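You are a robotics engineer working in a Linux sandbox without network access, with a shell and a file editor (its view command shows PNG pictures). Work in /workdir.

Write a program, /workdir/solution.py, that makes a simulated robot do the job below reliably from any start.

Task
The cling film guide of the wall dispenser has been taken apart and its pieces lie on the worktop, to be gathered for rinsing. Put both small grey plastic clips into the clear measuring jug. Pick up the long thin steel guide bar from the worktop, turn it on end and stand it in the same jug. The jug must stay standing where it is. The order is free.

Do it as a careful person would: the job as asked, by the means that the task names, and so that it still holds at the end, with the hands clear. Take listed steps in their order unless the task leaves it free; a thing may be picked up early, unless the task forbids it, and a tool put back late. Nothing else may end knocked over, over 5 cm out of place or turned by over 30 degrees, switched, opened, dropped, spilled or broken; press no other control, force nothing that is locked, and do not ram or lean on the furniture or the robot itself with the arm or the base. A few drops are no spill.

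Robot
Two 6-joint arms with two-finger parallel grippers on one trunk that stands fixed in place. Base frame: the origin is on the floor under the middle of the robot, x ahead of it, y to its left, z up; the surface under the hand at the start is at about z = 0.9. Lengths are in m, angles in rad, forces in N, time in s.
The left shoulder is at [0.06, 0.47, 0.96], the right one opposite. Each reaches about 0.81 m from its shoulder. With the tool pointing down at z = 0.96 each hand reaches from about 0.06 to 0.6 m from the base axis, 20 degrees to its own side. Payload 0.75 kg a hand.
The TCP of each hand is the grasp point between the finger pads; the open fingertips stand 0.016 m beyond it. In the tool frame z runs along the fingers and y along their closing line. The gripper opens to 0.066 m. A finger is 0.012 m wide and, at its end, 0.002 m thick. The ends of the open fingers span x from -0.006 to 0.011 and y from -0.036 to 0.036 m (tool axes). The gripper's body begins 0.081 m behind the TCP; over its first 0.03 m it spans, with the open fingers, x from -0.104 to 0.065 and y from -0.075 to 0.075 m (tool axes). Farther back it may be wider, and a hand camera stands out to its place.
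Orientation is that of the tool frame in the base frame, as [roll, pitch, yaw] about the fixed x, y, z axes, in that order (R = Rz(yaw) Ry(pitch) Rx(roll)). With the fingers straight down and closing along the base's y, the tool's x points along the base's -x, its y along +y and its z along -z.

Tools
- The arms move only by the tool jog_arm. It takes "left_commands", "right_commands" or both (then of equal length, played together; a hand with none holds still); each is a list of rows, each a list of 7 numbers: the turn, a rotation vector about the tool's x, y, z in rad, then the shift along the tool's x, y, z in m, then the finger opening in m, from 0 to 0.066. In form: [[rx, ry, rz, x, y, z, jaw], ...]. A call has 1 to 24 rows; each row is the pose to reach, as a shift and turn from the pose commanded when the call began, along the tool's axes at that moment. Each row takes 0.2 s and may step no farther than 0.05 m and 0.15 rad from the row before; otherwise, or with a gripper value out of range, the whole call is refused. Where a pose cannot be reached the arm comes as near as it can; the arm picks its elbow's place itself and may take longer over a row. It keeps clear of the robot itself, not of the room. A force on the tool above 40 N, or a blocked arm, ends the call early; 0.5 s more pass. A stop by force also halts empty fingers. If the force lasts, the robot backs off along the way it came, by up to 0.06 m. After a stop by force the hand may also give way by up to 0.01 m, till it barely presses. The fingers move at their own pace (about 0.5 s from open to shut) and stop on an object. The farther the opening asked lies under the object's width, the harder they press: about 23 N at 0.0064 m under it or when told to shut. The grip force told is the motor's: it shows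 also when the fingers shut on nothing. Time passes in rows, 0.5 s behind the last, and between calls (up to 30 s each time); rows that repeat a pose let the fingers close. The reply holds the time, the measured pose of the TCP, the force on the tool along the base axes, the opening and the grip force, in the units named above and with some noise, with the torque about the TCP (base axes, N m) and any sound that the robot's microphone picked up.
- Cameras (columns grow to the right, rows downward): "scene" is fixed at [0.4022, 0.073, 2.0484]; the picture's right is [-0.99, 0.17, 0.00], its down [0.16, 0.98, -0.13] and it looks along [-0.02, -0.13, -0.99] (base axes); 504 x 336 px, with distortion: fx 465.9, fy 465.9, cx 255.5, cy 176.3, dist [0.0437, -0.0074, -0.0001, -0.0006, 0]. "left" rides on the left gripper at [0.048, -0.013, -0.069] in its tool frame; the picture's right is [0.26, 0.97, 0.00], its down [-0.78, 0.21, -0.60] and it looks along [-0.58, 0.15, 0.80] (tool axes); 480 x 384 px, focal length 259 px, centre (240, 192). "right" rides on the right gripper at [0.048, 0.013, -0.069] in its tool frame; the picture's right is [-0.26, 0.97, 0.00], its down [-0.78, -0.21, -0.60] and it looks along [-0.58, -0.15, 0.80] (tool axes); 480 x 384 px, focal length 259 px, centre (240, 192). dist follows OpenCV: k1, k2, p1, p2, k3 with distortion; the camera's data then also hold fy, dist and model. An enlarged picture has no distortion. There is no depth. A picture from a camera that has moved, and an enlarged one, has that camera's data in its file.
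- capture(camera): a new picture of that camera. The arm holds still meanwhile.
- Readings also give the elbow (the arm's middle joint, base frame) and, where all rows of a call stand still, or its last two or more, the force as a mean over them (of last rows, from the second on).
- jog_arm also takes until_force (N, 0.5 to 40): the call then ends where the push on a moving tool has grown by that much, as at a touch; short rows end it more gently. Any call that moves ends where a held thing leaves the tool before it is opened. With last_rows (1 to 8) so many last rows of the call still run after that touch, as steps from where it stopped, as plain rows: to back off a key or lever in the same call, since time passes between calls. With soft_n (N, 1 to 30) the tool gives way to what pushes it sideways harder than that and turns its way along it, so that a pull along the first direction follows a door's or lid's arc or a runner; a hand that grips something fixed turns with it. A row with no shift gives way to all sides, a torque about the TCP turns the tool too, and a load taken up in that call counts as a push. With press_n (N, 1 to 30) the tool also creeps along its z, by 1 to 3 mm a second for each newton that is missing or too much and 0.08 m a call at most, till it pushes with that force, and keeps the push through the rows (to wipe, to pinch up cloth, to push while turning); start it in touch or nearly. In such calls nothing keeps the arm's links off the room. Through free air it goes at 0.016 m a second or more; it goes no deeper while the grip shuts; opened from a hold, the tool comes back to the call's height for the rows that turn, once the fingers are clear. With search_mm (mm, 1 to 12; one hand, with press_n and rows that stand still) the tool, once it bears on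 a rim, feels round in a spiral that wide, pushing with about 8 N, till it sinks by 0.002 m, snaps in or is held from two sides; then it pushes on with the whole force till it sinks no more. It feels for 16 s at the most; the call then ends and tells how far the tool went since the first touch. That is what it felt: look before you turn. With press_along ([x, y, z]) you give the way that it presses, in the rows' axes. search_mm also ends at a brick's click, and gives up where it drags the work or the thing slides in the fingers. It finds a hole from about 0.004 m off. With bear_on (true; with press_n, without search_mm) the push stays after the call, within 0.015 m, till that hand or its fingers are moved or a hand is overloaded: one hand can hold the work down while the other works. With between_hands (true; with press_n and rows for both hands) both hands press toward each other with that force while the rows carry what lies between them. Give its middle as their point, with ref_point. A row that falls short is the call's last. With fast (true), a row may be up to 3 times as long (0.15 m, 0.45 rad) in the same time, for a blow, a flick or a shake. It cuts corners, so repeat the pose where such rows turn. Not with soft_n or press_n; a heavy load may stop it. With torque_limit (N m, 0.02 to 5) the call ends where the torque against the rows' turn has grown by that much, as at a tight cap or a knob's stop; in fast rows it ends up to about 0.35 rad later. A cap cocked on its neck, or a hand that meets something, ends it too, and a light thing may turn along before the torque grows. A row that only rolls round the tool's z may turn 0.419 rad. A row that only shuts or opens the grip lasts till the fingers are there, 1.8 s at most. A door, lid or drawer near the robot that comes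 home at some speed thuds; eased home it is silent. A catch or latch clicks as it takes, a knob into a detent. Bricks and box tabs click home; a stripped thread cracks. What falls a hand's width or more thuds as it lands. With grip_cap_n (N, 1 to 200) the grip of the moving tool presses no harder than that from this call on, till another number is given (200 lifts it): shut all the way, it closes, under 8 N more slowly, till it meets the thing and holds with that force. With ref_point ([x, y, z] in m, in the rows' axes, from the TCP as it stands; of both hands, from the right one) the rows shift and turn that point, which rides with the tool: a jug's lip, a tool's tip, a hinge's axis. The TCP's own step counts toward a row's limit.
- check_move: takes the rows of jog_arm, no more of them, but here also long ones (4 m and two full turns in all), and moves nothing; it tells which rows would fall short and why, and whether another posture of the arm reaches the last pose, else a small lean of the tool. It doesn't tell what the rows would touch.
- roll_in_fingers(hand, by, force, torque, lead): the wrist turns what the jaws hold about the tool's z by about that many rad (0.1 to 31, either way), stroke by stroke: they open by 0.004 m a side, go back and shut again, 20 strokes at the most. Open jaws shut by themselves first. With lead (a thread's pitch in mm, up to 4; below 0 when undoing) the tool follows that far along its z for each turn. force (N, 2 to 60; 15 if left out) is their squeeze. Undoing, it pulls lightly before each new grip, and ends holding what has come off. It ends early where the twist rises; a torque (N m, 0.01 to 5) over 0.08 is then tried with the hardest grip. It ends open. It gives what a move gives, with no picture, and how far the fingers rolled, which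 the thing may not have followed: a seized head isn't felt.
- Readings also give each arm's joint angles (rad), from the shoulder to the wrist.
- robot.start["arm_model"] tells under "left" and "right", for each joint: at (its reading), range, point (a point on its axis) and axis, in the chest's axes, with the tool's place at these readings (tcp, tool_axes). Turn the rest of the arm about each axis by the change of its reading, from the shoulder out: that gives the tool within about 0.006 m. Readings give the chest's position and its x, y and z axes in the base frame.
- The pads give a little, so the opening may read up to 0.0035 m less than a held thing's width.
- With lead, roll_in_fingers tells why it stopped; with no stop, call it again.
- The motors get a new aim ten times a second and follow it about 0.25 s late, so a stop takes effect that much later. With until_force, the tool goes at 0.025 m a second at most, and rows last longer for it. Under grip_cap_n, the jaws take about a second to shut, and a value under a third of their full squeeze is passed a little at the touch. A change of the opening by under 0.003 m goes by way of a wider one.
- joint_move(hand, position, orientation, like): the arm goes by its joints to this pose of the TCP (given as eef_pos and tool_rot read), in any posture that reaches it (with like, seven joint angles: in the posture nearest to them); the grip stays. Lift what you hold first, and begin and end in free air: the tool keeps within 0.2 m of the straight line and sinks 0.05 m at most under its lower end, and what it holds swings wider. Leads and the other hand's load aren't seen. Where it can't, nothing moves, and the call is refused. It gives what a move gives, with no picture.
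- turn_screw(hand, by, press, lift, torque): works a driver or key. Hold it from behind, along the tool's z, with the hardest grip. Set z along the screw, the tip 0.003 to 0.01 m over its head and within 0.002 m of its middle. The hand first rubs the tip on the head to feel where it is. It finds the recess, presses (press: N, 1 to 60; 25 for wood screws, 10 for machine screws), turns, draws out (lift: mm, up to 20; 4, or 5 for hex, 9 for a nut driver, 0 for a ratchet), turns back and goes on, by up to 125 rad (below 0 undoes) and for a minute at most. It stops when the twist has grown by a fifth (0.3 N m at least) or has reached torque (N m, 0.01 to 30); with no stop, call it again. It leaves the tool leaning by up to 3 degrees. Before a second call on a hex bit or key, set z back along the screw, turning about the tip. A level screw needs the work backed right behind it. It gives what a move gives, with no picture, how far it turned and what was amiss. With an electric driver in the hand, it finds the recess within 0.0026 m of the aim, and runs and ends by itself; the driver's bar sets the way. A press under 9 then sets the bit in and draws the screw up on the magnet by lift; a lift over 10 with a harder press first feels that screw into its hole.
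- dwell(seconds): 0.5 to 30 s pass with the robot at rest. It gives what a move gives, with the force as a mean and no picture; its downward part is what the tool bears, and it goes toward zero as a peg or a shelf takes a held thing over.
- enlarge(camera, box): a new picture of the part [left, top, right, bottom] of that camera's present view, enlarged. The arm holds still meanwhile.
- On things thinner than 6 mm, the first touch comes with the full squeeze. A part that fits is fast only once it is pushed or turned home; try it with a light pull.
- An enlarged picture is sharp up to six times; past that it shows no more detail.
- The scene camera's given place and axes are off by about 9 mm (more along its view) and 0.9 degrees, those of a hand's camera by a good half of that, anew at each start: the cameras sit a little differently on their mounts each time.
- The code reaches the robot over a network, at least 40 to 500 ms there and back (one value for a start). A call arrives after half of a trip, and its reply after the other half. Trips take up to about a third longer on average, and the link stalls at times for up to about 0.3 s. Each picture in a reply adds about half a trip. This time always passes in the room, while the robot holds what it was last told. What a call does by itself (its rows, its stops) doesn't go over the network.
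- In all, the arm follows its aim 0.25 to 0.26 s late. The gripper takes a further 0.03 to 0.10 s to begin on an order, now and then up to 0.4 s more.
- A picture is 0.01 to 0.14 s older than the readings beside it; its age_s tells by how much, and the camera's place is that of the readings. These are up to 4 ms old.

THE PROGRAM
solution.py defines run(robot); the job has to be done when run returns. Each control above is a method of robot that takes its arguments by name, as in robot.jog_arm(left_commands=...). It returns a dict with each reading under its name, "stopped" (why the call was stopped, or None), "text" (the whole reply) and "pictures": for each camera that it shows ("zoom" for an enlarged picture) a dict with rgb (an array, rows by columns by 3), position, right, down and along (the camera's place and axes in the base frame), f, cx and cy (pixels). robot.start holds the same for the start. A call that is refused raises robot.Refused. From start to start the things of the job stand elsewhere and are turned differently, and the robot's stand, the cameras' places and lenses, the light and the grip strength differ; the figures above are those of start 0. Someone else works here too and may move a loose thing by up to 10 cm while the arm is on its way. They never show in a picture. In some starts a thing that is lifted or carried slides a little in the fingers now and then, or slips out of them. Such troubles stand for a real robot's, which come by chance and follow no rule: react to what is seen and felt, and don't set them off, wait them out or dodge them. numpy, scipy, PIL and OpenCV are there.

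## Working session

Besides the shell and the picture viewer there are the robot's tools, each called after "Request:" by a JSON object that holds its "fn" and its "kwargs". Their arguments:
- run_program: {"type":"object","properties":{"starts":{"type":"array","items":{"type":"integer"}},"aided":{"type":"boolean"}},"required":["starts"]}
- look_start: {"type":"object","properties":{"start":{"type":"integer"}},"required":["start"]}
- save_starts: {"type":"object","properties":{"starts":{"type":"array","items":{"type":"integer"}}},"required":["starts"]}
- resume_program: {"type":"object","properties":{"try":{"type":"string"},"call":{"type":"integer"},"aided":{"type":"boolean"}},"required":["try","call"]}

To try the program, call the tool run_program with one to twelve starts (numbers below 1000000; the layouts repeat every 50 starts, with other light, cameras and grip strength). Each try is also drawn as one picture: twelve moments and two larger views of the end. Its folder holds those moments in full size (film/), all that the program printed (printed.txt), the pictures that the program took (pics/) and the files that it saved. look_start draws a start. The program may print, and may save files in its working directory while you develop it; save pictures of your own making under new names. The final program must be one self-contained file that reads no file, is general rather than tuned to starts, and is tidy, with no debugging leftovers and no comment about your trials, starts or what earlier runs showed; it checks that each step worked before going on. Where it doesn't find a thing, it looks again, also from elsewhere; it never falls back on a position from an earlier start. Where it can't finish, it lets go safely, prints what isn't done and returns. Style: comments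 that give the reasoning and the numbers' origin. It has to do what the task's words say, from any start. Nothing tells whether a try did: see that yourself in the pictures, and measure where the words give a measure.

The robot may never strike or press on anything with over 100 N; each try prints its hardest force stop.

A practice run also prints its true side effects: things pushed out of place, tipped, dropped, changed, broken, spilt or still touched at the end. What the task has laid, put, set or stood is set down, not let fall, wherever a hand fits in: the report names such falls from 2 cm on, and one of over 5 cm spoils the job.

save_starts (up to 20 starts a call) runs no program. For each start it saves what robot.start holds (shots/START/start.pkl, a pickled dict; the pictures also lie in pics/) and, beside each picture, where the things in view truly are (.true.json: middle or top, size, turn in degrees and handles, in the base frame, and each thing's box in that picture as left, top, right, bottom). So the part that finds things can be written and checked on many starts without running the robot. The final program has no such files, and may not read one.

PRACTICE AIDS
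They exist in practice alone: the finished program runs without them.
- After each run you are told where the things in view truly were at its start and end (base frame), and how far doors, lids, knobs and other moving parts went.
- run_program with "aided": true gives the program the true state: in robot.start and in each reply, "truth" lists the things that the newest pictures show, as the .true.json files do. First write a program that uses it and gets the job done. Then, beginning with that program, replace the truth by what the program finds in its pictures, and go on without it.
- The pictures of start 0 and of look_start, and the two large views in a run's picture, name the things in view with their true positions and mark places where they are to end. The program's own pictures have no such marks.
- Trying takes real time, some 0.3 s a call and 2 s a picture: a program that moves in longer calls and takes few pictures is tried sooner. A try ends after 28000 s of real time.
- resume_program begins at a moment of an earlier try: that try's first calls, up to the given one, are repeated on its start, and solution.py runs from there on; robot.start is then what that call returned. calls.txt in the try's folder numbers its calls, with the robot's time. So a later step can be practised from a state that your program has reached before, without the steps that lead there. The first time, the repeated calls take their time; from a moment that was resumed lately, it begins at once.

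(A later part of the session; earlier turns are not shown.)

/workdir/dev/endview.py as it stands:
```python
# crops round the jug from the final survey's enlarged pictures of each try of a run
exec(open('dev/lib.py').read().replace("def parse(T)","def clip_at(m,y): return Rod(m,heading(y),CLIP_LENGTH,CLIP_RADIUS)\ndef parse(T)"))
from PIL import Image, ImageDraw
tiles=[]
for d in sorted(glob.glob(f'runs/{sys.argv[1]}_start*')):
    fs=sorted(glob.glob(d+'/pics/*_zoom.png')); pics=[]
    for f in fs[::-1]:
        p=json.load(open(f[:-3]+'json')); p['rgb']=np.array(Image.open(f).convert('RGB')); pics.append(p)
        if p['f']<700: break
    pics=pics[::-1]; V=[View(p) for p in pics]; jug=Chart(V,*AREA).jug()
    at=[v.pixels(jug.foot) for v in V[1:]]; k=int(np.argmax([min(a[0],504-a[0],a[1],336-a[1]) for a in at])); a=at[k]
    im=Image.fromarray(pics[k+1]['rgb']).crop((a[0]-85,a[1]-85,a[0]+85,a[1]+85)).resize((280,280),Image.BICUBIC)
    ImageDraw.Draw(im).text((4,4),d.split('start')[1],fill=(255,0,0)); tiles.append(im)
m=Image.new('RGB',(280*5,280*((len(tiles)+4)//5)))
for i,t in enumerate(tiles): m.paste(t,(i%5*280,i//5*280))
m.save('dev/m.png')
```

View /workdir/dev/m.png

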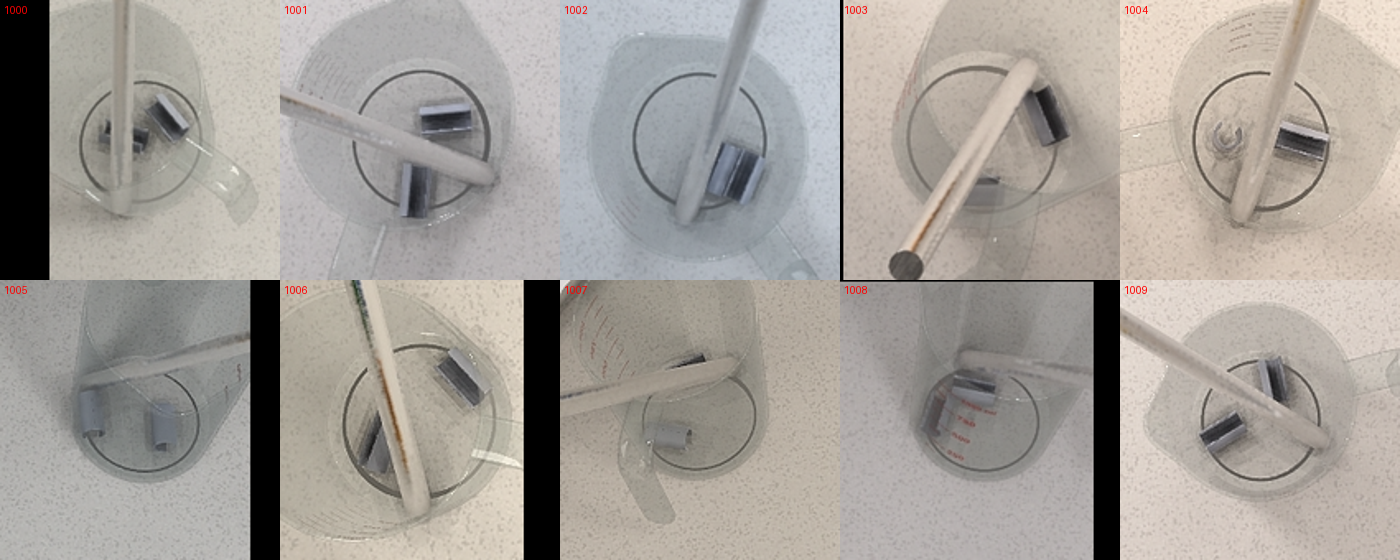

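Request:
{"fn": "run_program", "kwargs": {"starts": [1010,1011,1012,1013,1014,1015,1016,1017,1018,1019]}}

```text
start 1010: the program ran to its end; ended at 250 s after 184 calls; force stops 0; side effects: none; picture: runs/029_start1010/film.png
truly, at the start (base frame, m): film clip middle [0.315, 0.147, 0.907], turned 12.0 degrees; measuring jug middle [0.573, -0.105, 0.972], turned 78.0 degrees; guide bar middle [0.374, -0.06, 0.907], turned -81.0 degrees; lid middle [0.59, 0.45, 0.959], turned -84.0 degrees; food box middle [0.59, 0.45, 0.93], turned -84.0 degrees; cherry tomato middle [0.594, -0.341, 0.922], turned -10.0 degrees; cherry tomato middle [0.61, -0.368, 0.922], turned -90.0 degrees; cereal bowl middle [0.61, -0.35, 0.934], turned -90.0 degrees; tomato middle [0.63, -0.56, 0.931], turned -90.0 degrees; film clip's sprung half middle [0.317, 0.138, 0.908], turned to -6.0 degrees (shut -6.0, open 28.0); side plate middle [0.62, -0.57, 0.91], turned -70.0 degrees; bread roll middle [0.59, 0.27, 0.923]; cherry tomato middle [0.626, -0.341, 0.922], turned -50.0 degrees; film clip's sprung half middle [0.453, -0.128, 0.908], turned to -6.0 degrees (shut -6.0, open 28.0)
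truly, at the end (base frame, m): film clip middle [0.552, -0.118, 0.915], turned 150.0 degrees; measuring jug middle [0.572, -0.105, 0.972], turned 79.0 degrees; guide bar middle [0.513, -0.133, 1.058], turned -167.0 degrees; lid middle [0.59, 0.45, 0.959], turned -84.0 degrees; cherry tomato middle [0.594, -0.341, 0.922], turned -10.0 degrees; cherry tomato middle [0.61, -0.368, 0.922], turned -90.0 degrees; cereal bowl middle [0.61, -0.35, 0.934], turned -90.0 degrees; tomato middle [0.63, -0.56, 0.931], turned -90.0 degrees; side plate middle [0.62, -0.57, 0.91], turned -70.0 degrees; cherry tomato middle [0.626, -0.341, 0.922], turned -50.0 degrees; bread roll middle [0.59, 0.27, 0.923]
truly, parts that move: film clip's sprung half turns from -6 (shut) to 28 (open) degrees: -6 at the start, -6 to -6 on the way, -6 at the end; film clip's sprung half turns from -6 (shut) to 28 (open) degrees: -6 at the start, -6 to -6 on the way, -6 at the end; film clip's sprung half turns from -6 (shut) to 28 (open) degrees: -6.1 at the start, -6.1 to -6.1 on the way, -6.1 at the end; film clip's sprung half turns from -6 (shut) to 28 (open) degrees: -6.1 at the start, -6.1 to -6.1 on the way, -6.1 at the end; film clip's sprung half turns from -6 (shut) to 28 (open) degrees: -6.1 at the start, -6.1 to -6.1 on the way, -6.1 at the end; film clip's sprung half turns from -6 (shut) to 28 (open) degrees: -6.1 at the start, -6.1 to -6.1 on the way, -6.1 at the end; film clip's sprung half turns from -6 (shut) to 28 (open) degrees: -6.1 at the start, -6.1 to -6.1 on the way, -6.1 at the end; film clip's sprung half turns from -6 (shut) to 28 (open) degrees: -6.1 at the start, -6.1 to -6.1 on the way, -6.1 at the end
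done: both clips and the bar are in the jug

start 1011: the program ran to its end; ended at 227 s after 181 calls; force stops 0; side effects: none; picture: runs/029_start1011/film.png
truly, at the start (base frame, m): film clip middle [0.275, 0.043, 0.907], turned -162.0 degrees; measuring jug middle [0.526, -0.041, 0.972], turned 17.0 degrees; film clip middle [0.283, -0.047, 0.907], turned -45.0 degrees; guide bar middle [0.365, -0.075, 0.907], turned -83.0 degrees; lid middle [0.59, 0.5, 0.959], turned -84.0 degrees; food box middle [0.59, 0.5, 0.93], turned -84.0 degrees; bread roll middle [0.59, 0.32, 0.923]; tomato middle [0.63, -0.51, 0.931], turned -90.0 degrees; side plate middle [0.62, -0.52, 0.91], turned -70.0 degrees; cherry tomato middle [0.594, -0.291, 0.922], turned -10.0 degrees; cherry tomato middle [0.61, -0.318, 0.922], turned -90.0 degrees; cereal bowl middle [0.61, -0.3, 0.934], turned -90.0 degrees; cherry tomato middle [0.626, -0.291, 0.922], turned -50.0 degrees
truly, at the end (base frame, m): measuring jug middle [0.526, -0.042, 0.972], turned 15.0 degrees; film clip middle [0.541, -0.047, 0.915], turned -64.0 degrees; guide bar middle [0.449, -0.064, 1.054], turned -156.0 degrees; lid middle [0.59, 0.5, 0.959], turned -84.0 degrees; food box middle [0.59, 0.5, 0.93], turned -84.0 degrees; bread roll middle [0.59, 0.32, 0.923]; tomato middle [0.63, -0.51, 0.931], turned -90.0 degrees; side plate middle [0.62, -0.52, 0.91], turned -70.0 degrees; cherry tomato middle [0.594, -0.291, 0.922], turned -10.0 degrees; cherry tomato middle [0.61, -0.318, 0.922], turned -90.0 degrees; cereal bowl middle [0.61, -0.3, 0.934], turned -90.0 degrees; cherry tomato middle [0.626, -0.291, 0.922], turned -50.0 degrees
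truly, parts that move: film clip's sprung half turns from -6 (shut) to 28 (open) degrees: -6 at the start, -6 to -6 on the way, -6 at the end; film clip's sprung half turns from -6 (shut) to 28 (open) degrees: -6 at the start, -6 to -6 on the way, -6 at the end; film clip's sprung half turns from -6 (shut) to 28 (open) degrees: -6 at the start, -6 to -6 on the way, -6 at the end; film clip's sprung half turns from -6 (shut) to 28 (open) degrees: -6 at the start, -6 to -6 on the way, -6 at the end; film clip's sprung half turns from -6 (shut) to 28 (open) degrees: -6 at the start, -6 to -6 on the way, -6 at the end; film clip's sprung half turns from -6 (shut) to 28 (open) degrees: -6 at the start, -6 to -6 on the way, -6 at the end; top right kitchen unit drawer slides from 0 (shut) to 575 (open) mm: 0 at the start, 0 to 0 on the way, 0 at the end; second right kitchen unit drawer slides from 0 (shut) to 575 (open) mm: 0 at the start, 0 to 0 on the way, 0 at the end
setback: the right hand does not find the thing where it lay
setback: the hand and the scene camera disagree about a clip's place
done: both clips and the bar are in the jug

start 1012: the program ran to its end; ended at 254 s after 195 calls; force stops 0; side effects: none; picture: runs/029_start1012/film.png
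truly, at the start (base frame, m): film clip middle [0.243, 0.155, 0.907], turned -23.0 degrees; measuring jug middle [0.493, 0.02, 0.972], turned -155.0 degrees; film clip middle [0.397, -0.14, 0.907], turned 95.0 degrees; guide bar middle [0.36, -0.04, 0.907], turned -90.0 degrees; lid middle [0.59, 0.45, 0.959], turned -84.0 degrees; food box middle [0.59, 0.45, 0.93], turned -84.0 degrees; cherry tomato middle [0.594, -0.341, 0.922], turned -10.0 degrees; cherry tomato middle [0.61, -0.368, 0.922], turned -90.0 degrees; cereal bowl middle [0.61, -0.35, 0.934], turned -90.0 degrees; tomato middle [0.63, -0.56, 0.931], turned -90.0 degrees; film clip's sprung half middle [0.239, 0.146, 0.908], turned to -6.0 degrees (shut -6.0, open 28.0); side plate middle [0.62, -0.57, 0.91], turned -70.0 degrees; bread roll middle [0.59, 0.27, 0.923]; cherry tomato middle [0.626, -0.341, 0.922], turned -50.0 degrees; film clip's sprung half middle [0.406, -0.139, 0.908], turned to -6.0 degrees (shut -6.0, open 28.0)
truly, at the end (base frame, m): film clip middle [0.516, -0.007, 0.919], turned -159.0 degrees; measuring jug middle [0.493, 0.02, 0.972], turned -155.0 degrees; film clip middle [0.506, 0.007, 0.91], turned -164.0 degrees; guide bar middle [0.453, 0.01, 1.058], turned -161.0 degrees; lid middle [0.59, 0.45, 0.959], turned -84.0 degrees; food box middle [0.59, 0.45, 0.93], turned -84.0 degrees; cherry tomato middle [0.594, -0.341, 0.922], turned -10.0 degrees; cherry tomato middle [0.61, -0.368, 0.922], turned -90.0 degrees; cereal bowl middle [0.61, -0.35, 0.934], turned -90.0 degrees; tomato middle [0.63, -0.56, 0.931], turned -90.0 degrees; side plate middle [0.62, -0.57, 0.91], turned -70.0 degrees; bread roll middle [0.59, 0.27, 0.923]; cherry tomato middle [0.626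, -0.341, 0.922], turned -50.0 degrees
truly, parts that move: film clip's sprung half turns from -6 (shut) to 28 (open) degrees: -6 at the start, -6 to -6 on the way, -6 at the end; film clip's sprung half turns from -6 (shut) to 28 (open) degrees: -6 at the start, -6 to -6 on the way, -6 at the end; top right kitchen unit drawer slides from 0 (shut) to 575 (open) mm: 0 at the start, 0 to 0 on the way, 0 at the end; top left kitchen unit drawer slides from 0 (shut) to 575 (open) mm: 0 at the start, 0 to 0 on the way, 0 at the end; film clip's sprung half turns from -6 (shut) to 28 (open) degrees: -6.1 at the start, -6.1 to -6.1 on the way, -6.1 at the end; film clip's sprung half turns from -6 (shut) to 28 (open) degrees: -6.1 at the start, -6.1 to -6.1 on the way, -6.1 at the end; film clip's sprung half turns from -6 (shut) to 28 (open) degrees: -6.1 at the start, -6.1 to -6.1 on the way, -6.1 at the end; film clip's sprung half turns from -6 (shut) to 28 (open) degrees: -6.1 at the start, -6.1 to -6.1 on the way, -6.1 at the end
not done: 1 of the 2 clips seen in the jug

start 1013: the program ran to its end; ended at 248 s after 166 calls; force stops 0; side effects: none; picture: runs/029_start1013/film.png
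truly, at the start (base frame, m): film clip middle [0.303, 0.148, 0.907], turned 84.0 degrees; measuring jug middle [0.546, 0.036, 0.972], turned -53.0 degrees; film clip middle [0.315, -0.101, 0.907], turned -94.0 degrees; guide bar middle [0.42, -0.113, 0.907], turned -91.0 degrees; lid middle [0.59, 0.45, 0.959], turned -84.0 degrees; food box middle [0.59, 0.45, 0.93], turned -84.0 degrees; cherry tomato middle [0.594, -0.341, 0.922], turned -10.0 degrees; cherry tomato middle [0.61, -0.368, 0.922], turned -90.0 degrees; cereal bowl middle [0.61, -0.35, 0.934], turned -90.0 degrees; tomato middle [0.63, -0.56, 0.931], turned -90.0 degrees; film clip's sprung half middle [0.312, 0.147, 0.908], turned to -6.0 degrees (shut -6.0, open 28.0); side plate middle [0.62, -0.57, 0.91], turned -70.0 degrees; cherry tomato middle [0.626, -0.341, 0.922], turned -50.0 degrees; bread roll middle [0.59, 0.27, 0.923]; film clip's sprung half middle [0.306, -0.1, 0.908], turned to -6.0 degrees (shut -6.0, open 28.0)
truly, at the end (base frame, m): film clip middle [0.521, 0.058, 0.91], turned -13.0 degrees; measuring jug middle [0.544, 0.036, 0.972], turned -53.0 degrees; film clip middle [0.546, 0.03, 0.91], turned -34.0 degrees; guide bar middle [0.482, 0.03, 1.059], turned -157.0 degrees; cherry tomato middle [0.594, -0.341, 0.922], turned -10.0 degrees; cherry tomato middle [0.61, -0.368, 0.922], turned -90.0 degrees; cereal bowl middle [0.61, -0.35, 0.934], turned -90.0 degrees; tomato middle [0.63, -0.56, 0.931], turned -90.0 degrees; side plate middle [0.62, -0.57, 0.91], turned -70.0 degrees; bread roll middle [0.59, 0.27, 0.923]; cherry tomato middle [0.626, -0.341, 0.922], turned -50.0 degrees
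truly, parts that move: film clip's sprung half turns from -6 (shut) to 28 (open) degrees: -6 at the start, -6 to -6 on the way, -6 at the end; film clip's sprung half turns from -6 (shut) to 28 (open) degrees: -6 at the start, -6 to -6 on the way, -6 at the end; film clip's sprung half turns from -6 (shut) to 28 (open) degrees: -6.1 at the start, -6.1 to -6.1 on the way, -6.1 at the end; film clip's sprung half turns from -6 (shut) to 28 (open) degrees: -6.1 at the start, -6.1 to -6.1 on the way, -6.1 at the end; film clip's sprung half turns from -6 (shut) to 28 (open) degrees: -6.1 at the start, -6.1 to -6.1 on the way, -6.1 at the end; film clip's sprung half turns from -6 (shut) to 28 (open) degrees: -6.1 at the start, -6.1 to -6.1 on the way, -6.1 at the end; film clip's sprung half turns from -6 (shut) to 28 (open) degrees: -6.1 at the start, -6.1 to -6.1 on the way, -6.1 at the end; film clip's sprung half turns from -6 (shut) to 28 (open) degrees: -6.1 at the start, -6.1 to -6.1 on the way, -6.1 at the end
setback: the hand and the scene camera disagree about a clip's place
done: both clips and the bar are in the jug

start 1014: the program ran to its end; ended at 265 s after 227 calls; force stops 0; side effects: none; picture: runs/029_start1014/film.png
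truly, at the start (base frame, m): film clip middle [0.268, -0.03, 0.907], turned -151.0 degrees; measuring jug middle [0.546, -0.057, 0.972], turned -153.0 degrees; film clip middle [0.242, -0.232, 0.907], turned -62.0 degrees; guide bar middle [0.317, -0.113, 0.907], turned 93.0 degrees; lid middle [0.59, 0.45, 0.959], turned -84.0 degrees; film clip's sprung half middle [0.233, -0.236, 0.908], turned to -6.0 degrees (shut -6.0, open 28.0); food box middle [0.59, 0.45, 0.93], turned -84.0 degrees; cherry tomato middle [0.594, -0.341, 0.922], turned -10.0 degrees; cherry tomato middle [0.61, -0.368, 0.922], turned -90.0 degrees; cereal bowl middle [0.61, -0.35, 0.934], turned -90.0 degrees; tomato middle [0.63, -0.56, 0.931], turned -90.0 degrees; side plate middle [0.62, -0.57, 0.91], turned -70.0 degrees; bread roll middle [0.59, 0.27, 0.923]; cherry tomato middle [0.626, -0.341, 0.922], turned -50.0 degrees; top left kitchen unit drawer middle [0.521, 0.445, 0.777], slid to 0.0 (shut 0.0, open 0.575)
truly, at the end (base frame, m): film clip middle [0.597, -0.061, 0.91], turned 71.0 degrees; measuring jug middle [0.546, -0.056, 0.972], turned -153.0 degrees; guide bar middle [0.522, -0.093, 1.058], turned 54.0 degrees; lid middle [0.59, 0.45, 0.959], turned -84.0 degrees; food box middle [0.59, 0.45, 0.93], turned -84.0 degrees; cherry tomato middle [0.594, -0.341, 0.922], turned -10.0 degrees; cherry tomato middle [0.61, -0.368, 0.922], turned -90.0 degrees; cereal bowl middle [0.61, -0.35, 0.934], turned -90.0 degrees; tomato middle [0.63, -0.56, 0.931], turned -90.0 degrees; bread roll middle [0.59, 0.27, 0.923]; side plate middle [0.62, -0.57, 0.91], turned -70.0 degrees; cherry tomato middle [0.626, -0.341, 0.922], turned -50.0 degrees; top left kitchen unit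 drawer middle [0.521, 0.445, 0.777], slid to 0.0 (shut 0.0, open 0.575)
truly, parts that move: film clip's sprung half turns from -6 (shut) to 28 (open) degrees: -6 at the start, -6.1 to -6 on the way, -6 at the end; top left kitchen unit drawer slides from 0 (shut) to 575 (open) mm: 0 at the start, 0 to 0 on the way, 0 at the end; film clip's sprung half turns from -6 (shut) to 28 (open) degrees: -6 at the start, -6 to -6 on the way, -6 at the end; film clip's sprung half turns from -6 (shut) to 28 (open) degrees: -6 at the start, -6 to -6 on the way, -6 at the end; top right kitchen unit drawer slides from 0 (shut) to 575 (open) mm: 0 at the start, 0 to 0 on the way, 0 at the end; second right kitchen unit drawer slides from 0 (shut) to 575 (open) mm: 0 at the start, 0 to 0 on the way, 0 at the end; film clip's sprung half turns from -6 (shut) to 28 (open) degrees: -6.1 at the start, -6.1 to -6.1 on the way, -6.1 at the end; film clip's sprung half turns from -6 (shut) to 28 (open) degrees: -6.1 at the start, -6.1 to -6.1 on the way, -6.1 at the end
setback: the thing under the right hand has been turned
setback: the thing under the right hand has been turned
done: both clips and the bar are in the jug

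start 1015: the program ran to its end; ended at 272 s after 168 calls; force stops 0; side effects: none; picture: runs/029_start1015/film.png
truly, at the start (base frame, m): film clip middle [0.32, -0.055, 0.907], turned -98.0 degrees; measuring jug middle [0.557, -0.105, 0.972], turned 6.0 degrees; film clip middle [0.262, -0.081, 0.907], turned 122.0 degrees; guide bar middle [0.388, -0.007, 0.907], turned -88.0 degrees; lid middle [0.59, 0.45, 0.959], turned -84.0 degrees; food box middle [0.59, 0.45, 0.93], turned -84.0 degrees; cherry tomato middle [0.594, -0.341, 0.922], turned -10.0 degrees; cherry tomato middle [0.61, -0.368, 0.922], turned -90.0 degrees; cereal bowl middle [0.61, -0.35, 0.934], turned -90.0 degrees; tomato middle [0.63, -0.56, 0.931], turned -90.0 degrees; side plate middle [0.62, -0.57, 0.91], turned -70.0 degrees; cherry tomato middle [0.626, -0.341, 0.922], turned -50.0 degrees; bread roll middle [0.59, 0.27, 0.923]; top left kitchen unit drawer middle [0.521, 0.445, 0.777], slid to 0.0 (shut 0.0, open 0.575)
truly, at the end (base frame, m): measuring jug middle [0.556, -0.106, 0.972], turned 5.0 degrees; guide bar middle [0.513, -0.156, 1.059], turned -120.0 degrees; lid middle [0.59, 0.45, 0.959], turned -84.0 degrees; food box middle [0.59, 0.45, 0.93], turned -84.0 degrees; cherry tomato middle [0.594, -0.341, 0.922], turned -10.0 degrees; cherry tomato middle [0.61, -0.368, 0.922], turned -90.0 degrees; cereal bowl middle [0.61, -0.35, 0.934], turned -90.0 degrees; bread roll middle [0.59, 0.27, 0.923]; tomato middle [0.63, -0.56, 0.931], turned -90.0 degrees; side plate middle [0.62, -0.57, 0.91], turned -70.0 degrees; cherry tomato middle [0.626, -0.341, 0.922], turned -50.0 degrees; top left kitchen unit drawer middle [0.521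, 0.445, 0.777], slid to 0.0 (shut 0.0, open 0.575); lunch box catch middle [0.703, 0.483, 0.944], turned to 0.0 degrees (shut 0.0, open 90.0)
truly, parts that move: top left kitchen unit drawer slides from 0 (shut) to 575 (open) mm: 0 at the start, 0 to 0 on the way, 0 at the end; film clip's sprung half turns from -6 (shut) to 28 (open) degrees: -6 at the start, -6 to -6 on the way, -6 at the end; film clip's sprung half turns from -6 (shut) to 28 (open) degrees: -6 at the start, -6.1 to -6 on the way, -6.1 at the end; top right kitchen unit drawer slides from 0 (shut) to 575 (open) mm: 0 at the start, 0 to 0 on the way, 0 at the end; second right kitchen unit drawer slides from 0 (shut) to 575 (open) mm: 0 at the start, 0 to 0 on the way, 0 at the end; film clip's sprung half turns from -6 (shut) to 28 (open) degrees: -6.1 at the start, -6.1 to -6.1 on the way, -6.1 at the end; film clip's sprung half turns from -6 (shut) to 28 (open) degrees: -6.1 at the start, -6.1 to -6.1 on the way, -6.1 at the end; film clip's sprung half turns from -6 (shut) to 28 (open) degrees: -6.1 at the start, -6.1 to -6.1 on the way, -6.1 at the end
not done: 1 of the 2 clips seen in the jug

start 1016: the program ran to its end; ended at 165 s after 163 calls; force stops 0; side effects: none; picture: runs/029_start1016/film.png
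truly, at the start (base frame, m): film clip middle [0.26, -0.039, 0.907], turned 76.0 degrees; measuring jug middle [0.535, -0.058, 0.972], turned 111.0 degrees; film clip middle [0.424, -0.16, 0.907], turned 127.0 degrees; guide bar middle [0.347, -0.12, 0.907], turned -90.0 degrees; lid middle [0.59, 0.45, 0.959], turned -84.0 degrees; food box middle [0.59, 0.45, 0.93], turned -84.0 degrees; cherry tomato middle [0.594, -0.341, 0.922], turned -10.0 degrees; cherry tomato middle [0.61, -0.368, 0.922], turned -90.0 degrees; cereal bowl middle [0.61, -0.35, 0.934], turned -90.0 degrees; tomato middle [0.63, -0.56, 0.931], turned -90.0 degrees; side plate middle [0.62, -0.57, 0.91], turned -70.0 degrees; cherry tomato middle [0.626, -0.341, 0.922], turned -50.0 degrees; bread roll middle [0.59, 0.27, 0.923]; film clip's sprung half middle [0.432, -0.154, 0.908], turned to -6.0 degrees (shut -6.0, open 28.0)
truly, at the end (base frame, m): film clip middle [0.525, -0.106, 0.91], turned -35.0 degrees; measuring jug middle [0.535, -0.059, 0.972], turned 111.0 degrees; film clip middle [0.56, -0.063, 0.91], turned -92.0 degrees; guide bar middle [0.531, -0.13, 1.058], turned -100.0 degrees; lid middle [0.59, 0.45, 0.959], turned -84.0 degrees; food box middle [0.59, 0.45, 0.93], turned -84.0 degrees; cherry tomato middle [0.594, -0.341, 0.922], turned -10.0 degrees; cherry tomato middle [0.61, -0.368, 0.922], turned -90.0 degrees; cereal bowl middle [0.61, -0.35, 0.934], turned -90.0 degrees; tomato middle [0.63, -0.56, 0.931], turned -90.0 degrees; bread roll middle [0.59, 0.27, 0.923]; side plate middle [0.62, -0.57, 0.91], turned -70.0 degrees; cherry tomato middle [0.626, -0.341, 0.922], turned -50.0 degrees
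truly, parts that move: film clip's sprung half turns from -6 (shut) to 28 (open) degrees: -6 at the start, -6 to -6 on the way, -6 at the end; film clip's sprung half turns from -6 (shut) to 28 (open) degrees: -6 at the start, -6 to -6 on the way, -6 at the end; film clip's sprung half turns from -6 (shut) to 28 (open) degrees: -6 at the start, -6 to -6 on the way, -6 at the end; film clip's sprung half turns from -6 (shut) to 28 (open) degrees: -6.1 at the start, -6.1 to -6.1 on the way, -6.1 at the end; film clip's sprung half turns from -6 (shut) to 28 (open) degrees: -6.1 at the start, -6.1 to -6.1 on the way, -6.1 at the end; film clip's sprung half turns from -6 (shut) to 28 (open) degrees: -6.1 at the start, -6.1 to -6.1 on the way, -6.1 at the end; film clip's sprung half turns from -6 (shut) to 28 (open) degrees: -6.1 at the start, -6.1 to -6.1 on the way, -6.1 at the end; film clip's sprung half turns from -6 (shut) to 28 (open) degrees: -6.1 at the start, -6.1 to -6.1 on the way, -6.1 at the end
done: both clips and the bar are in the jug

start 1017: the program ran to its end; ended at 257 s after 196 calls; force stops 0; side effects: none; picture: runs/029_start1017/film.png
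truly, at the start (base frame, m): film clip middle [0.26, 0.203, 0.907], turned 152.0 degrees; measuring jug middle [0.561, 0.184, 0.972], turned 107.0 degrees; film clip middle [0.319, -0.07, 0.907], turned -104.0 degrees; guide bar middle [0.349, 0.219, 0.907], turned 91.0 degrees; film clip's sprung half middle [0.264, 0.211, 0.908], turned to -6.0 degrees (shut -6.0, open 28.0); tomato middle [0.63, -0.36, 0.931], turned -90.0 degrees; side plate middle [0.62, -0.37, 0.91], turned -70.0 degrees; mug middle [0.685, -0.52, 0.947], turned 10.0 degrees; kitchen scale middle [0.61, -0.68, 0.909], turned -93.0 degrees
truly, at the end (base frame, m): film clip middle [0.593, 0.192, 0.912], turned 145.0 degrees; measuring jug middle [0.561, 0.184, 0.972], turned 107.0 degrees; film clip middle [0.555, 0.186, 0.91], turned 174.0 degrees; guide bar middle [0.51, 0.181, 1.058], turned 170.0 degrees; bread roll middle [0.59, 0.47, 0.923]; lid middle [0.59, 0.65, 0.959], turned -84.0 degrees; food box middle [0.59, 0.65, 0.93], turned -84.0 degrees; tomato middle [0.63, -0.36, 0.931], turned -90.0 degrees; side plate middle [0.62, -0.37, 0.91], turned -70.0 degrees; mug middle [0.685, -0.52, 0.947], turned 10.0 degrees
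truly, parts that move: film clip's sprung half turns from -6 (shut) to 28 (open) degrees: -6 at the start, -6 to -6 on the way, -6 at the end; film clip's sprung half turns from -6 (shut) to 28 (open) degrees: -6 at the start, -6 to -6 on the way, -6 at the end; film clip's sprung half turns from -6 (shut) to 28 (open) degrees: -6 at the start, -6 to -6 on the way, -6 at the end; top right kitchen unit drawer slides from 0 (shut) to 575 (open) mm: 0 at the start, 0 to 0 on the way, 0 at the end; second right kitchen unit drawer slides from 0 (shut) to 575 (open) mm: 0 at the start, 0 to 0 on the way, 0 at the end; film clip's sprung half turns from -6 (shut) to 28 (open) degrees: -6.1 at the start, -6.1 to -6.1 on the way, -6.1 at the end; film clip's sprung half turns from -6 (shut) to 28 (open) degrees: -6.1 at the start, -6.1 to -6.1 on the way, -6.1 at the end; film clip's sprung half turns from -6 (shut) to 28 (open) degrees: -6.1 at the start, -6.1 to -6.1 on the way, -6.1 at the end
setback: the hand and the scene camera disagree about a clip's place
done: both clips and the bar are in the jug

start 1018: the program ran to its end; ended at 163 s after 152 calls; force stops 0; side effects: none; picture: runs/029_start1018/film.png
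truly, at the start (base frame, m): film clip middle [0.272, -0.041, 0.907], turned -152.0 degrees; measuring jug middle [0.516, -0.032, 0.972], turned -105.0 degrees; film clip middle [0.262, 0.06, 0.907], turned 87.0 degrees; guide bar middle [0.365, -0.019, 0.907], turned 81.0 degrees; lid middle [0.59, 0.5, 0.959], turned -84.0 degrees; food box middle [0.59, 0.5, 0.93], turned -84.0 degrees; bread roll middle [0.59, 0.32, 0.923]; tomato middle [0.63, -0.51, 0.931], turned -90.0 degrees; side plate middle [0.62, -0.52, 0.91], turned -70.0 degrees; cherry tomato middle [0.594, -0.291, 0.922], turned -10.0 degrees; cherry tomato middle [0.61, -0.318, 0.922], turned -90.0 degrees; cereal bowl middle [0.61, -0.3, 0.934], turned -90.0 degrees; cherry tomato middle [0.626, -0.291, 0.922], turned -50.0 degrees; top left kitchen unit drawer middle [0.521, 0.495, 0.777], slid to 0.0 (shut 0.0, open 0.575)
truly, at the end (base frame, m): measuring jug middle [0.516, -0.032, 0.972], turned -105.0 degrees; film clip middle [0.503, -0.027, 0.91], turned 33.0 degrees; guide bar middle [0.469, -0.042, 1.058], turned 25.0 degrees; lid middle [0.59, 0.5, 0.959], turned -84.0 degrees; food box middle [0.59, 0.5, 0.93], turned -84.0 degrees; tomato middle [0.63, -0.51, 0.931], turned -90.0 degrees; bread roll middle [0.59, 0.32, 0.923]; side plate middle [0.62, -0.52, 0.91], turned -70.0 degrees; cherry tomato middle [0.594, -0.291, 0.922], turned -10.0 degrees; cherry tomato middle [0.61, -0.318, 0.922], turned -90.0 degrees; cereal bowl middle [0.61, -0.3, 0.934], turned -90.0 degrees; cherry tomato middle [0.626, -0.291, 0.922], turned -50.0 degrees; top left kitchen unit drawer middle [0.521, 0.495, 0.777], slid to 0.0 (shut 0.0, open 0.575)
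truly, parts that move: top left kitchen unit drawer slides from 0 (shut) to 575 (open) mm: 0 at the start, 0 to 0 on the way, 0 at the end; film clip's sprung half turns from -6 (shut) to 28 (open) degrees: -6 at the start, -6 to -6 on the way, -6 at the end; film clip's sprung half turns from -6 (shut) to 28 (open) degrees: -6 at the start, -6 to -6 on the way, -6 at the end; top right kitchen unit drawer slides from 0 (shut) to 575 (open) mm: 0 at the start, 0 to 0 on the way, 0 at the end; second right kitchen unit drawer slides from 0 (shut) to 575 (open) mm: 0 at the start, 0 to 0 on the way, 0 at the end; film clip's sprung half turns from -6 (shut) to 28 (open) degrees: -6.1 at the start, -6.1 to -6.1 on the way, -6.1 at the end; film clip's sprung half turns from -6 (shut) to 28 (open) degrees: -6.1 at the start, -6.1 to -6.1 on the way, -6.1 at the end; film clip's sprung half turns from -6 (shut) to 28 (open) degrees: -6.1 at the start, -6.1 to -6.1 on the way, -6.1 at the end
done: both clips and the bar are in the jug

start 1019: the program ran to its end; ended at 295 s after 207 calls; force stops 0; side effects: none; picture: runs/029_start1019/film.png
truly, at the start (base frame, m): measuring jug middle [0.556, -0.001, 0.972], turned -172.0 degrees; film clip middle [0.298, -0.012, 0.907], turned -107.0 degrees; guide bar middle [0.383, -0.073, 0.907], turned 100.0 degrees; lid middle [0.59, 0.45, 0.959], turned -84.0 degrees; food box middle [0.59, 0.45, 0.93], turned -84.0 degrees; cherry tomato middle [0.594, -0.341, 0.922], turned -10.0 degrees; cherry tomato middle [0.61, -0.368, 0.922], turned -90.0 degrees; cereal bowl middle [0.61, -0.35, 0.934], turned -90.0 degrees; tomato middle [0.63, -0.56, 0.931], turned -90.0 degrees; side plate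 middle [0.62, -0.57, 0.91], turned -70.0 degrees; cherry tomato middle [0.626, -0.341, 0.922], turned -50.0 degrees; bread roll middle [0.59, 0.27, 0.923]; film clip's sprung half middle [0.382, 0.134, 0.908], turned to -6.0 degrees (shut -6.0, open 28.0); top left kitchen unit drawer middle [0.521, 0.445, 0.777], slid to 0.0 (shut 0.0, open 0.575)
truly, at the end (base frame, m): film clip middle [0.596, 0.019, 0.91], turned -57.0 degrees; measuring jug middle [0.556, -0.001, 0.972], turned -172.0 degrees; guide bar middle [0.549, -0.052, 1.059], turned 73.0 degrees; lid middle [0.59, 0.45, 0.959], turned -84.0 degrees; food box middle [0.59, 0.45, 0.93], turned -84.0 degrees; cherry tomato middle [0.594, -0.341, 0.922], turned -10.0 degrees; cherry tomato middle [0.61, -0.368, 0.922], turned -90.0 degrees; cereal bowl middle [0.61, -0.35, 0.934], turned -90.0 degrees; tomato middle [0.63, -0.56, 0.931], turned -90.0 degrees; side plate middle [0.62, -0.57, 0.91], turned -70.0 degrees; bread roll middle [0.59, 0.27, 0.923]; cherry tomato middle [0.626, -0.341, 0.922], turned -50.0 degrees; top left kitchen unit drawer middle [0.521, 0.445, 0.777], slid to 0.0 (shut 0.0, open 0.575)
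truly, parts that move: film clip's sprung half turns from -6 (shut) to 28 (open) degrees: -6 at the start, -6 to -6 on the way, -6 at the end; top left kitchen unit drawer slides from 0 (shut) to 575 (open) mm: 0 at the start, 0 to 0 on the way, 0 at the end; film clip's sprung half turns from -6 (shut) to 28 (open) degrees: -6 at the start, -6 to -6 on the way, -6 at the end; film clip's sprung half turns from -6 (shut) to 28 (open) degrees: -6 at the start, -6 to -6 on the way, -6 at the end; top right kitchen unit drawer slides from 0 (shut) to 575 (open) mm: 0 at the start, 0 to 0 on the way, 0 at the end; film clip's sprung half turns from -6 (shut) to 28 (open) degrees: -6 at the start, -6 to -6 on the way, -6 at the end; film clip's sprung half turns from -6 (shut) to 28 (open) degrees: -6 at the start, -6 to -6 on the way, -6 at the end; lunch box catch turns from 0 (shut) to 90 (open) degrees: 0 at the start, 0 to 0 on the way, 0 at the end
setback: the left hand does not find the thing where it lay
setback: the hand and the scene camera disagree about a clip's place
done: both clips and the bar are in the jug
```

```bash
cd /workdir && python dev/endview.py 029
```

```text
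(no output)
```

View /workdir/dev/m.png

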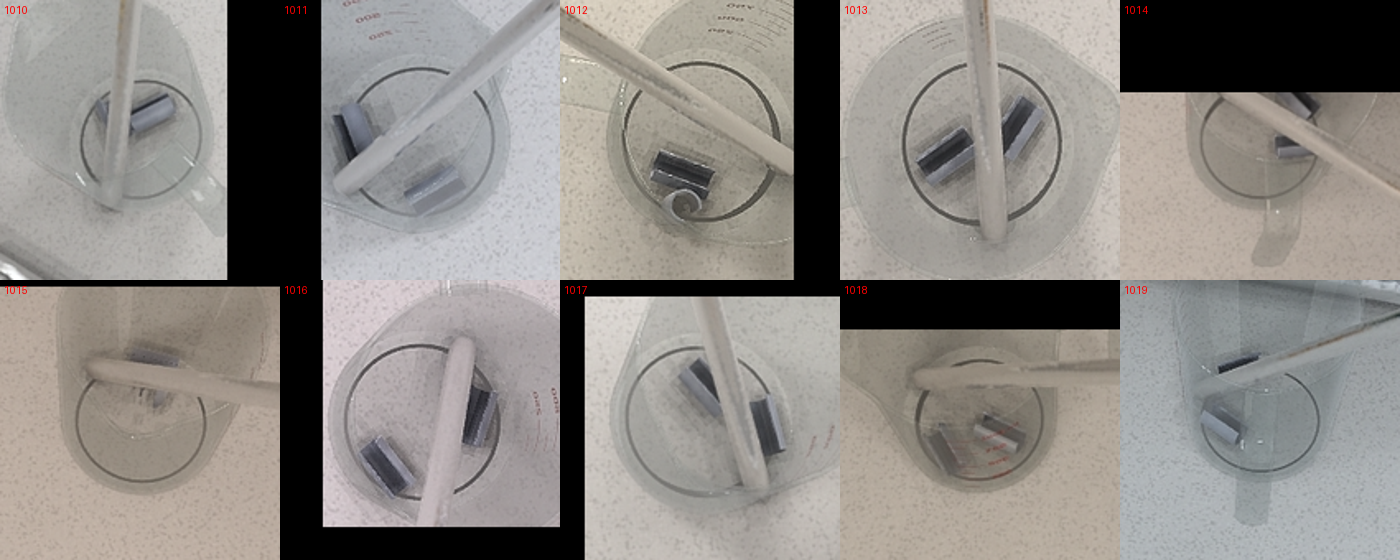

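```bash
cd /workdir; md5sum solution.py; ls runs/029_start1015; ls runs/029_start1015/pics | tr '\n' ' '; cat runs/029_start1015/printed.txt; tail -50 runs/029_start1015/calls.txt | cut -c1-160
```

```text
80384de59f2bbd943cd7a887a8e09e19  solution.py
calls.txt
film
film.png
pics
printed.txt
solution.py
000_left.json 000_left.png 000_right.json 000_right.png 000_scene.json 000_scene.png 001_zoom.json 001_zoom.png 002_zoom.json 002_zoom.png 003_zoom.json 003_zoom.png 004_zoom.json 004_zoom.png 005_zoom.json 005_zoom.png 006_zoom.json 006_zoom.png 007_zoom.json 007_zoom.png 008_zoom.json 008_zoom.png 009_zoom.json 009_zoom.png 013_right.json 013_right.png 016_right.json 016_right.png 022_right.json 022_right.png 028_zoom.json 028_zoom.png 029_zoom.json 029_zoom.png 035_zoom.json 035_zoom.png 036_zoom.json 036_zoom.png 041_zoom.json 041_zoom.png 042_zoom.json 042_zoom.png 051_zoom.json 051_zoom.png 052_zoom.json 052_zoom.png 053_zoom.json 053_zoom.png 054_zoom.json 054_zoom.png 055_zoom.json 055_zoom.png 056_zoom.json 056_zoom.png 058_zoom.json 058_zoom.png 059_zoom.json 059_zoom.png 060_zoom.json 060_zoom.png 063_right.json 063_right.png 070_right.json 070_right.png 076_right.json 076_right.png 083_zoom.json 083_zoom.png 084_zoom.json 084_zoom.png 089_zoom.json 089_zoom.png 090_zoom.json 090_zoom.png 095_zoom.json 095_zoom.png 096_zoom.json 096_zoom.png 105_zoom.json 105_zoom.png 106_zoom.json 106_zoom.png 107_zoom.json 107_zoom.png 108_zoom.json 108_zoom.png 109_zoom.json 109_zoom.png 110_zoom.json 110_zoom.png 111_zoom.json 111_zoom.png 112_zoom.json 112_zoom.png 113_zoom.json 113_zoom.png 116_left.json 116_left.png 119_left.json 119_left.png 121_left.json 121_left.png 125_right.json 125_right.png 129_right.json 129_right.png 134_right.json 134_right.png 135_zoom.json 135_zoom.png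 136_zoom.json 136_zoom.png 142_zoom.json 142_zoom.png 143_zoom.json 143_zoom.png 148_zoom.json 148_zoom.png 149_zoom.json 149_zoom.png 150_zoom.json 150_zoom.png 151_zoom.json 151_zoom.png 152_zoom.json 152_zoom.png 154_zoom.json 154_zoom.png 155_zoom.json 155_zoom.png 156_zoom.json 156_zoom.png 157_zoom.json 157_zoom.png 158_zoom.json 158_zoom.png 163_zoom.json 163_zoom.png 164_zoom.json 164_zoom.png 183_zoom.json 183_zoom.png 184_zoom.json 184_zoom.png 185_zoom.json 185_zoom.png 186_zoom.json 186_zoom.png 187_zoom.json 187_zoom.png 188_zoom.json 188_zoom.png 189_zoom.json 189_zoom.png 190_zoom.json 190_zoom.png 191_zoom.json 191_zoom.png 194_left.json 194_left.png 196_left.json 196_left.png 198_left.json 198_left.png not done: 1 of the 2 clips seen in the jug
119 189.1 s jog_arm
120 193.6 s jog_arm
121 194.7 s jog_arm
122 195.1 s enlarge
123 195.7 s enlarge
124 196.3 s enlarge
125 196.9 s enlarge
126 197.6 s enlarge
127 200.5 s jog_arm
128 200.9 s enlarge
129 201.6 s enlarge
130 202.2 s enlarge
131 202.8 s enlarge
132 203.4 s enlarge
133 206.9 s jog_arm
134 208.0 s jog_arm
135 209.1 s jog_arm
136 209.6 s enlarge
137 210.2 s enlarge
138 213.5 s jog_arm
139 215.4 s jog_arm
140 216.7 s jog_arm
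141 218.1 s jog_arm
142 220.6 s jog_arm
143 223.1 s jog_arm
144 225.7 s jog_arm
145 228.2 s jog_arm
146 230.7 s jog_arm
147 233.3 s jog_arm
148 235.0 s jog_arm
149 239.1 s jog_arm
150 245.2 s jog_arm
151 246.7 s jog_arm
152 248.5 s jog_arm
153 248.9 s enlarge
154 249.5 s enlarge
155 250.1 s enlarge
156 250.7 s enlarge
157 251.3 s enlarge
158 252.0 s enlarge
159 252.6 s enlarge
160 253.2 s enlarge
161 253.8 s enlarge
162 261.5 s jog_arm
163 261.9 s capture
164 264.9 s jog_arm
165 265.4 s capture
166 267.9 s jog_arm
167 268.3 s capture
168 272.2 s jog_arm
```

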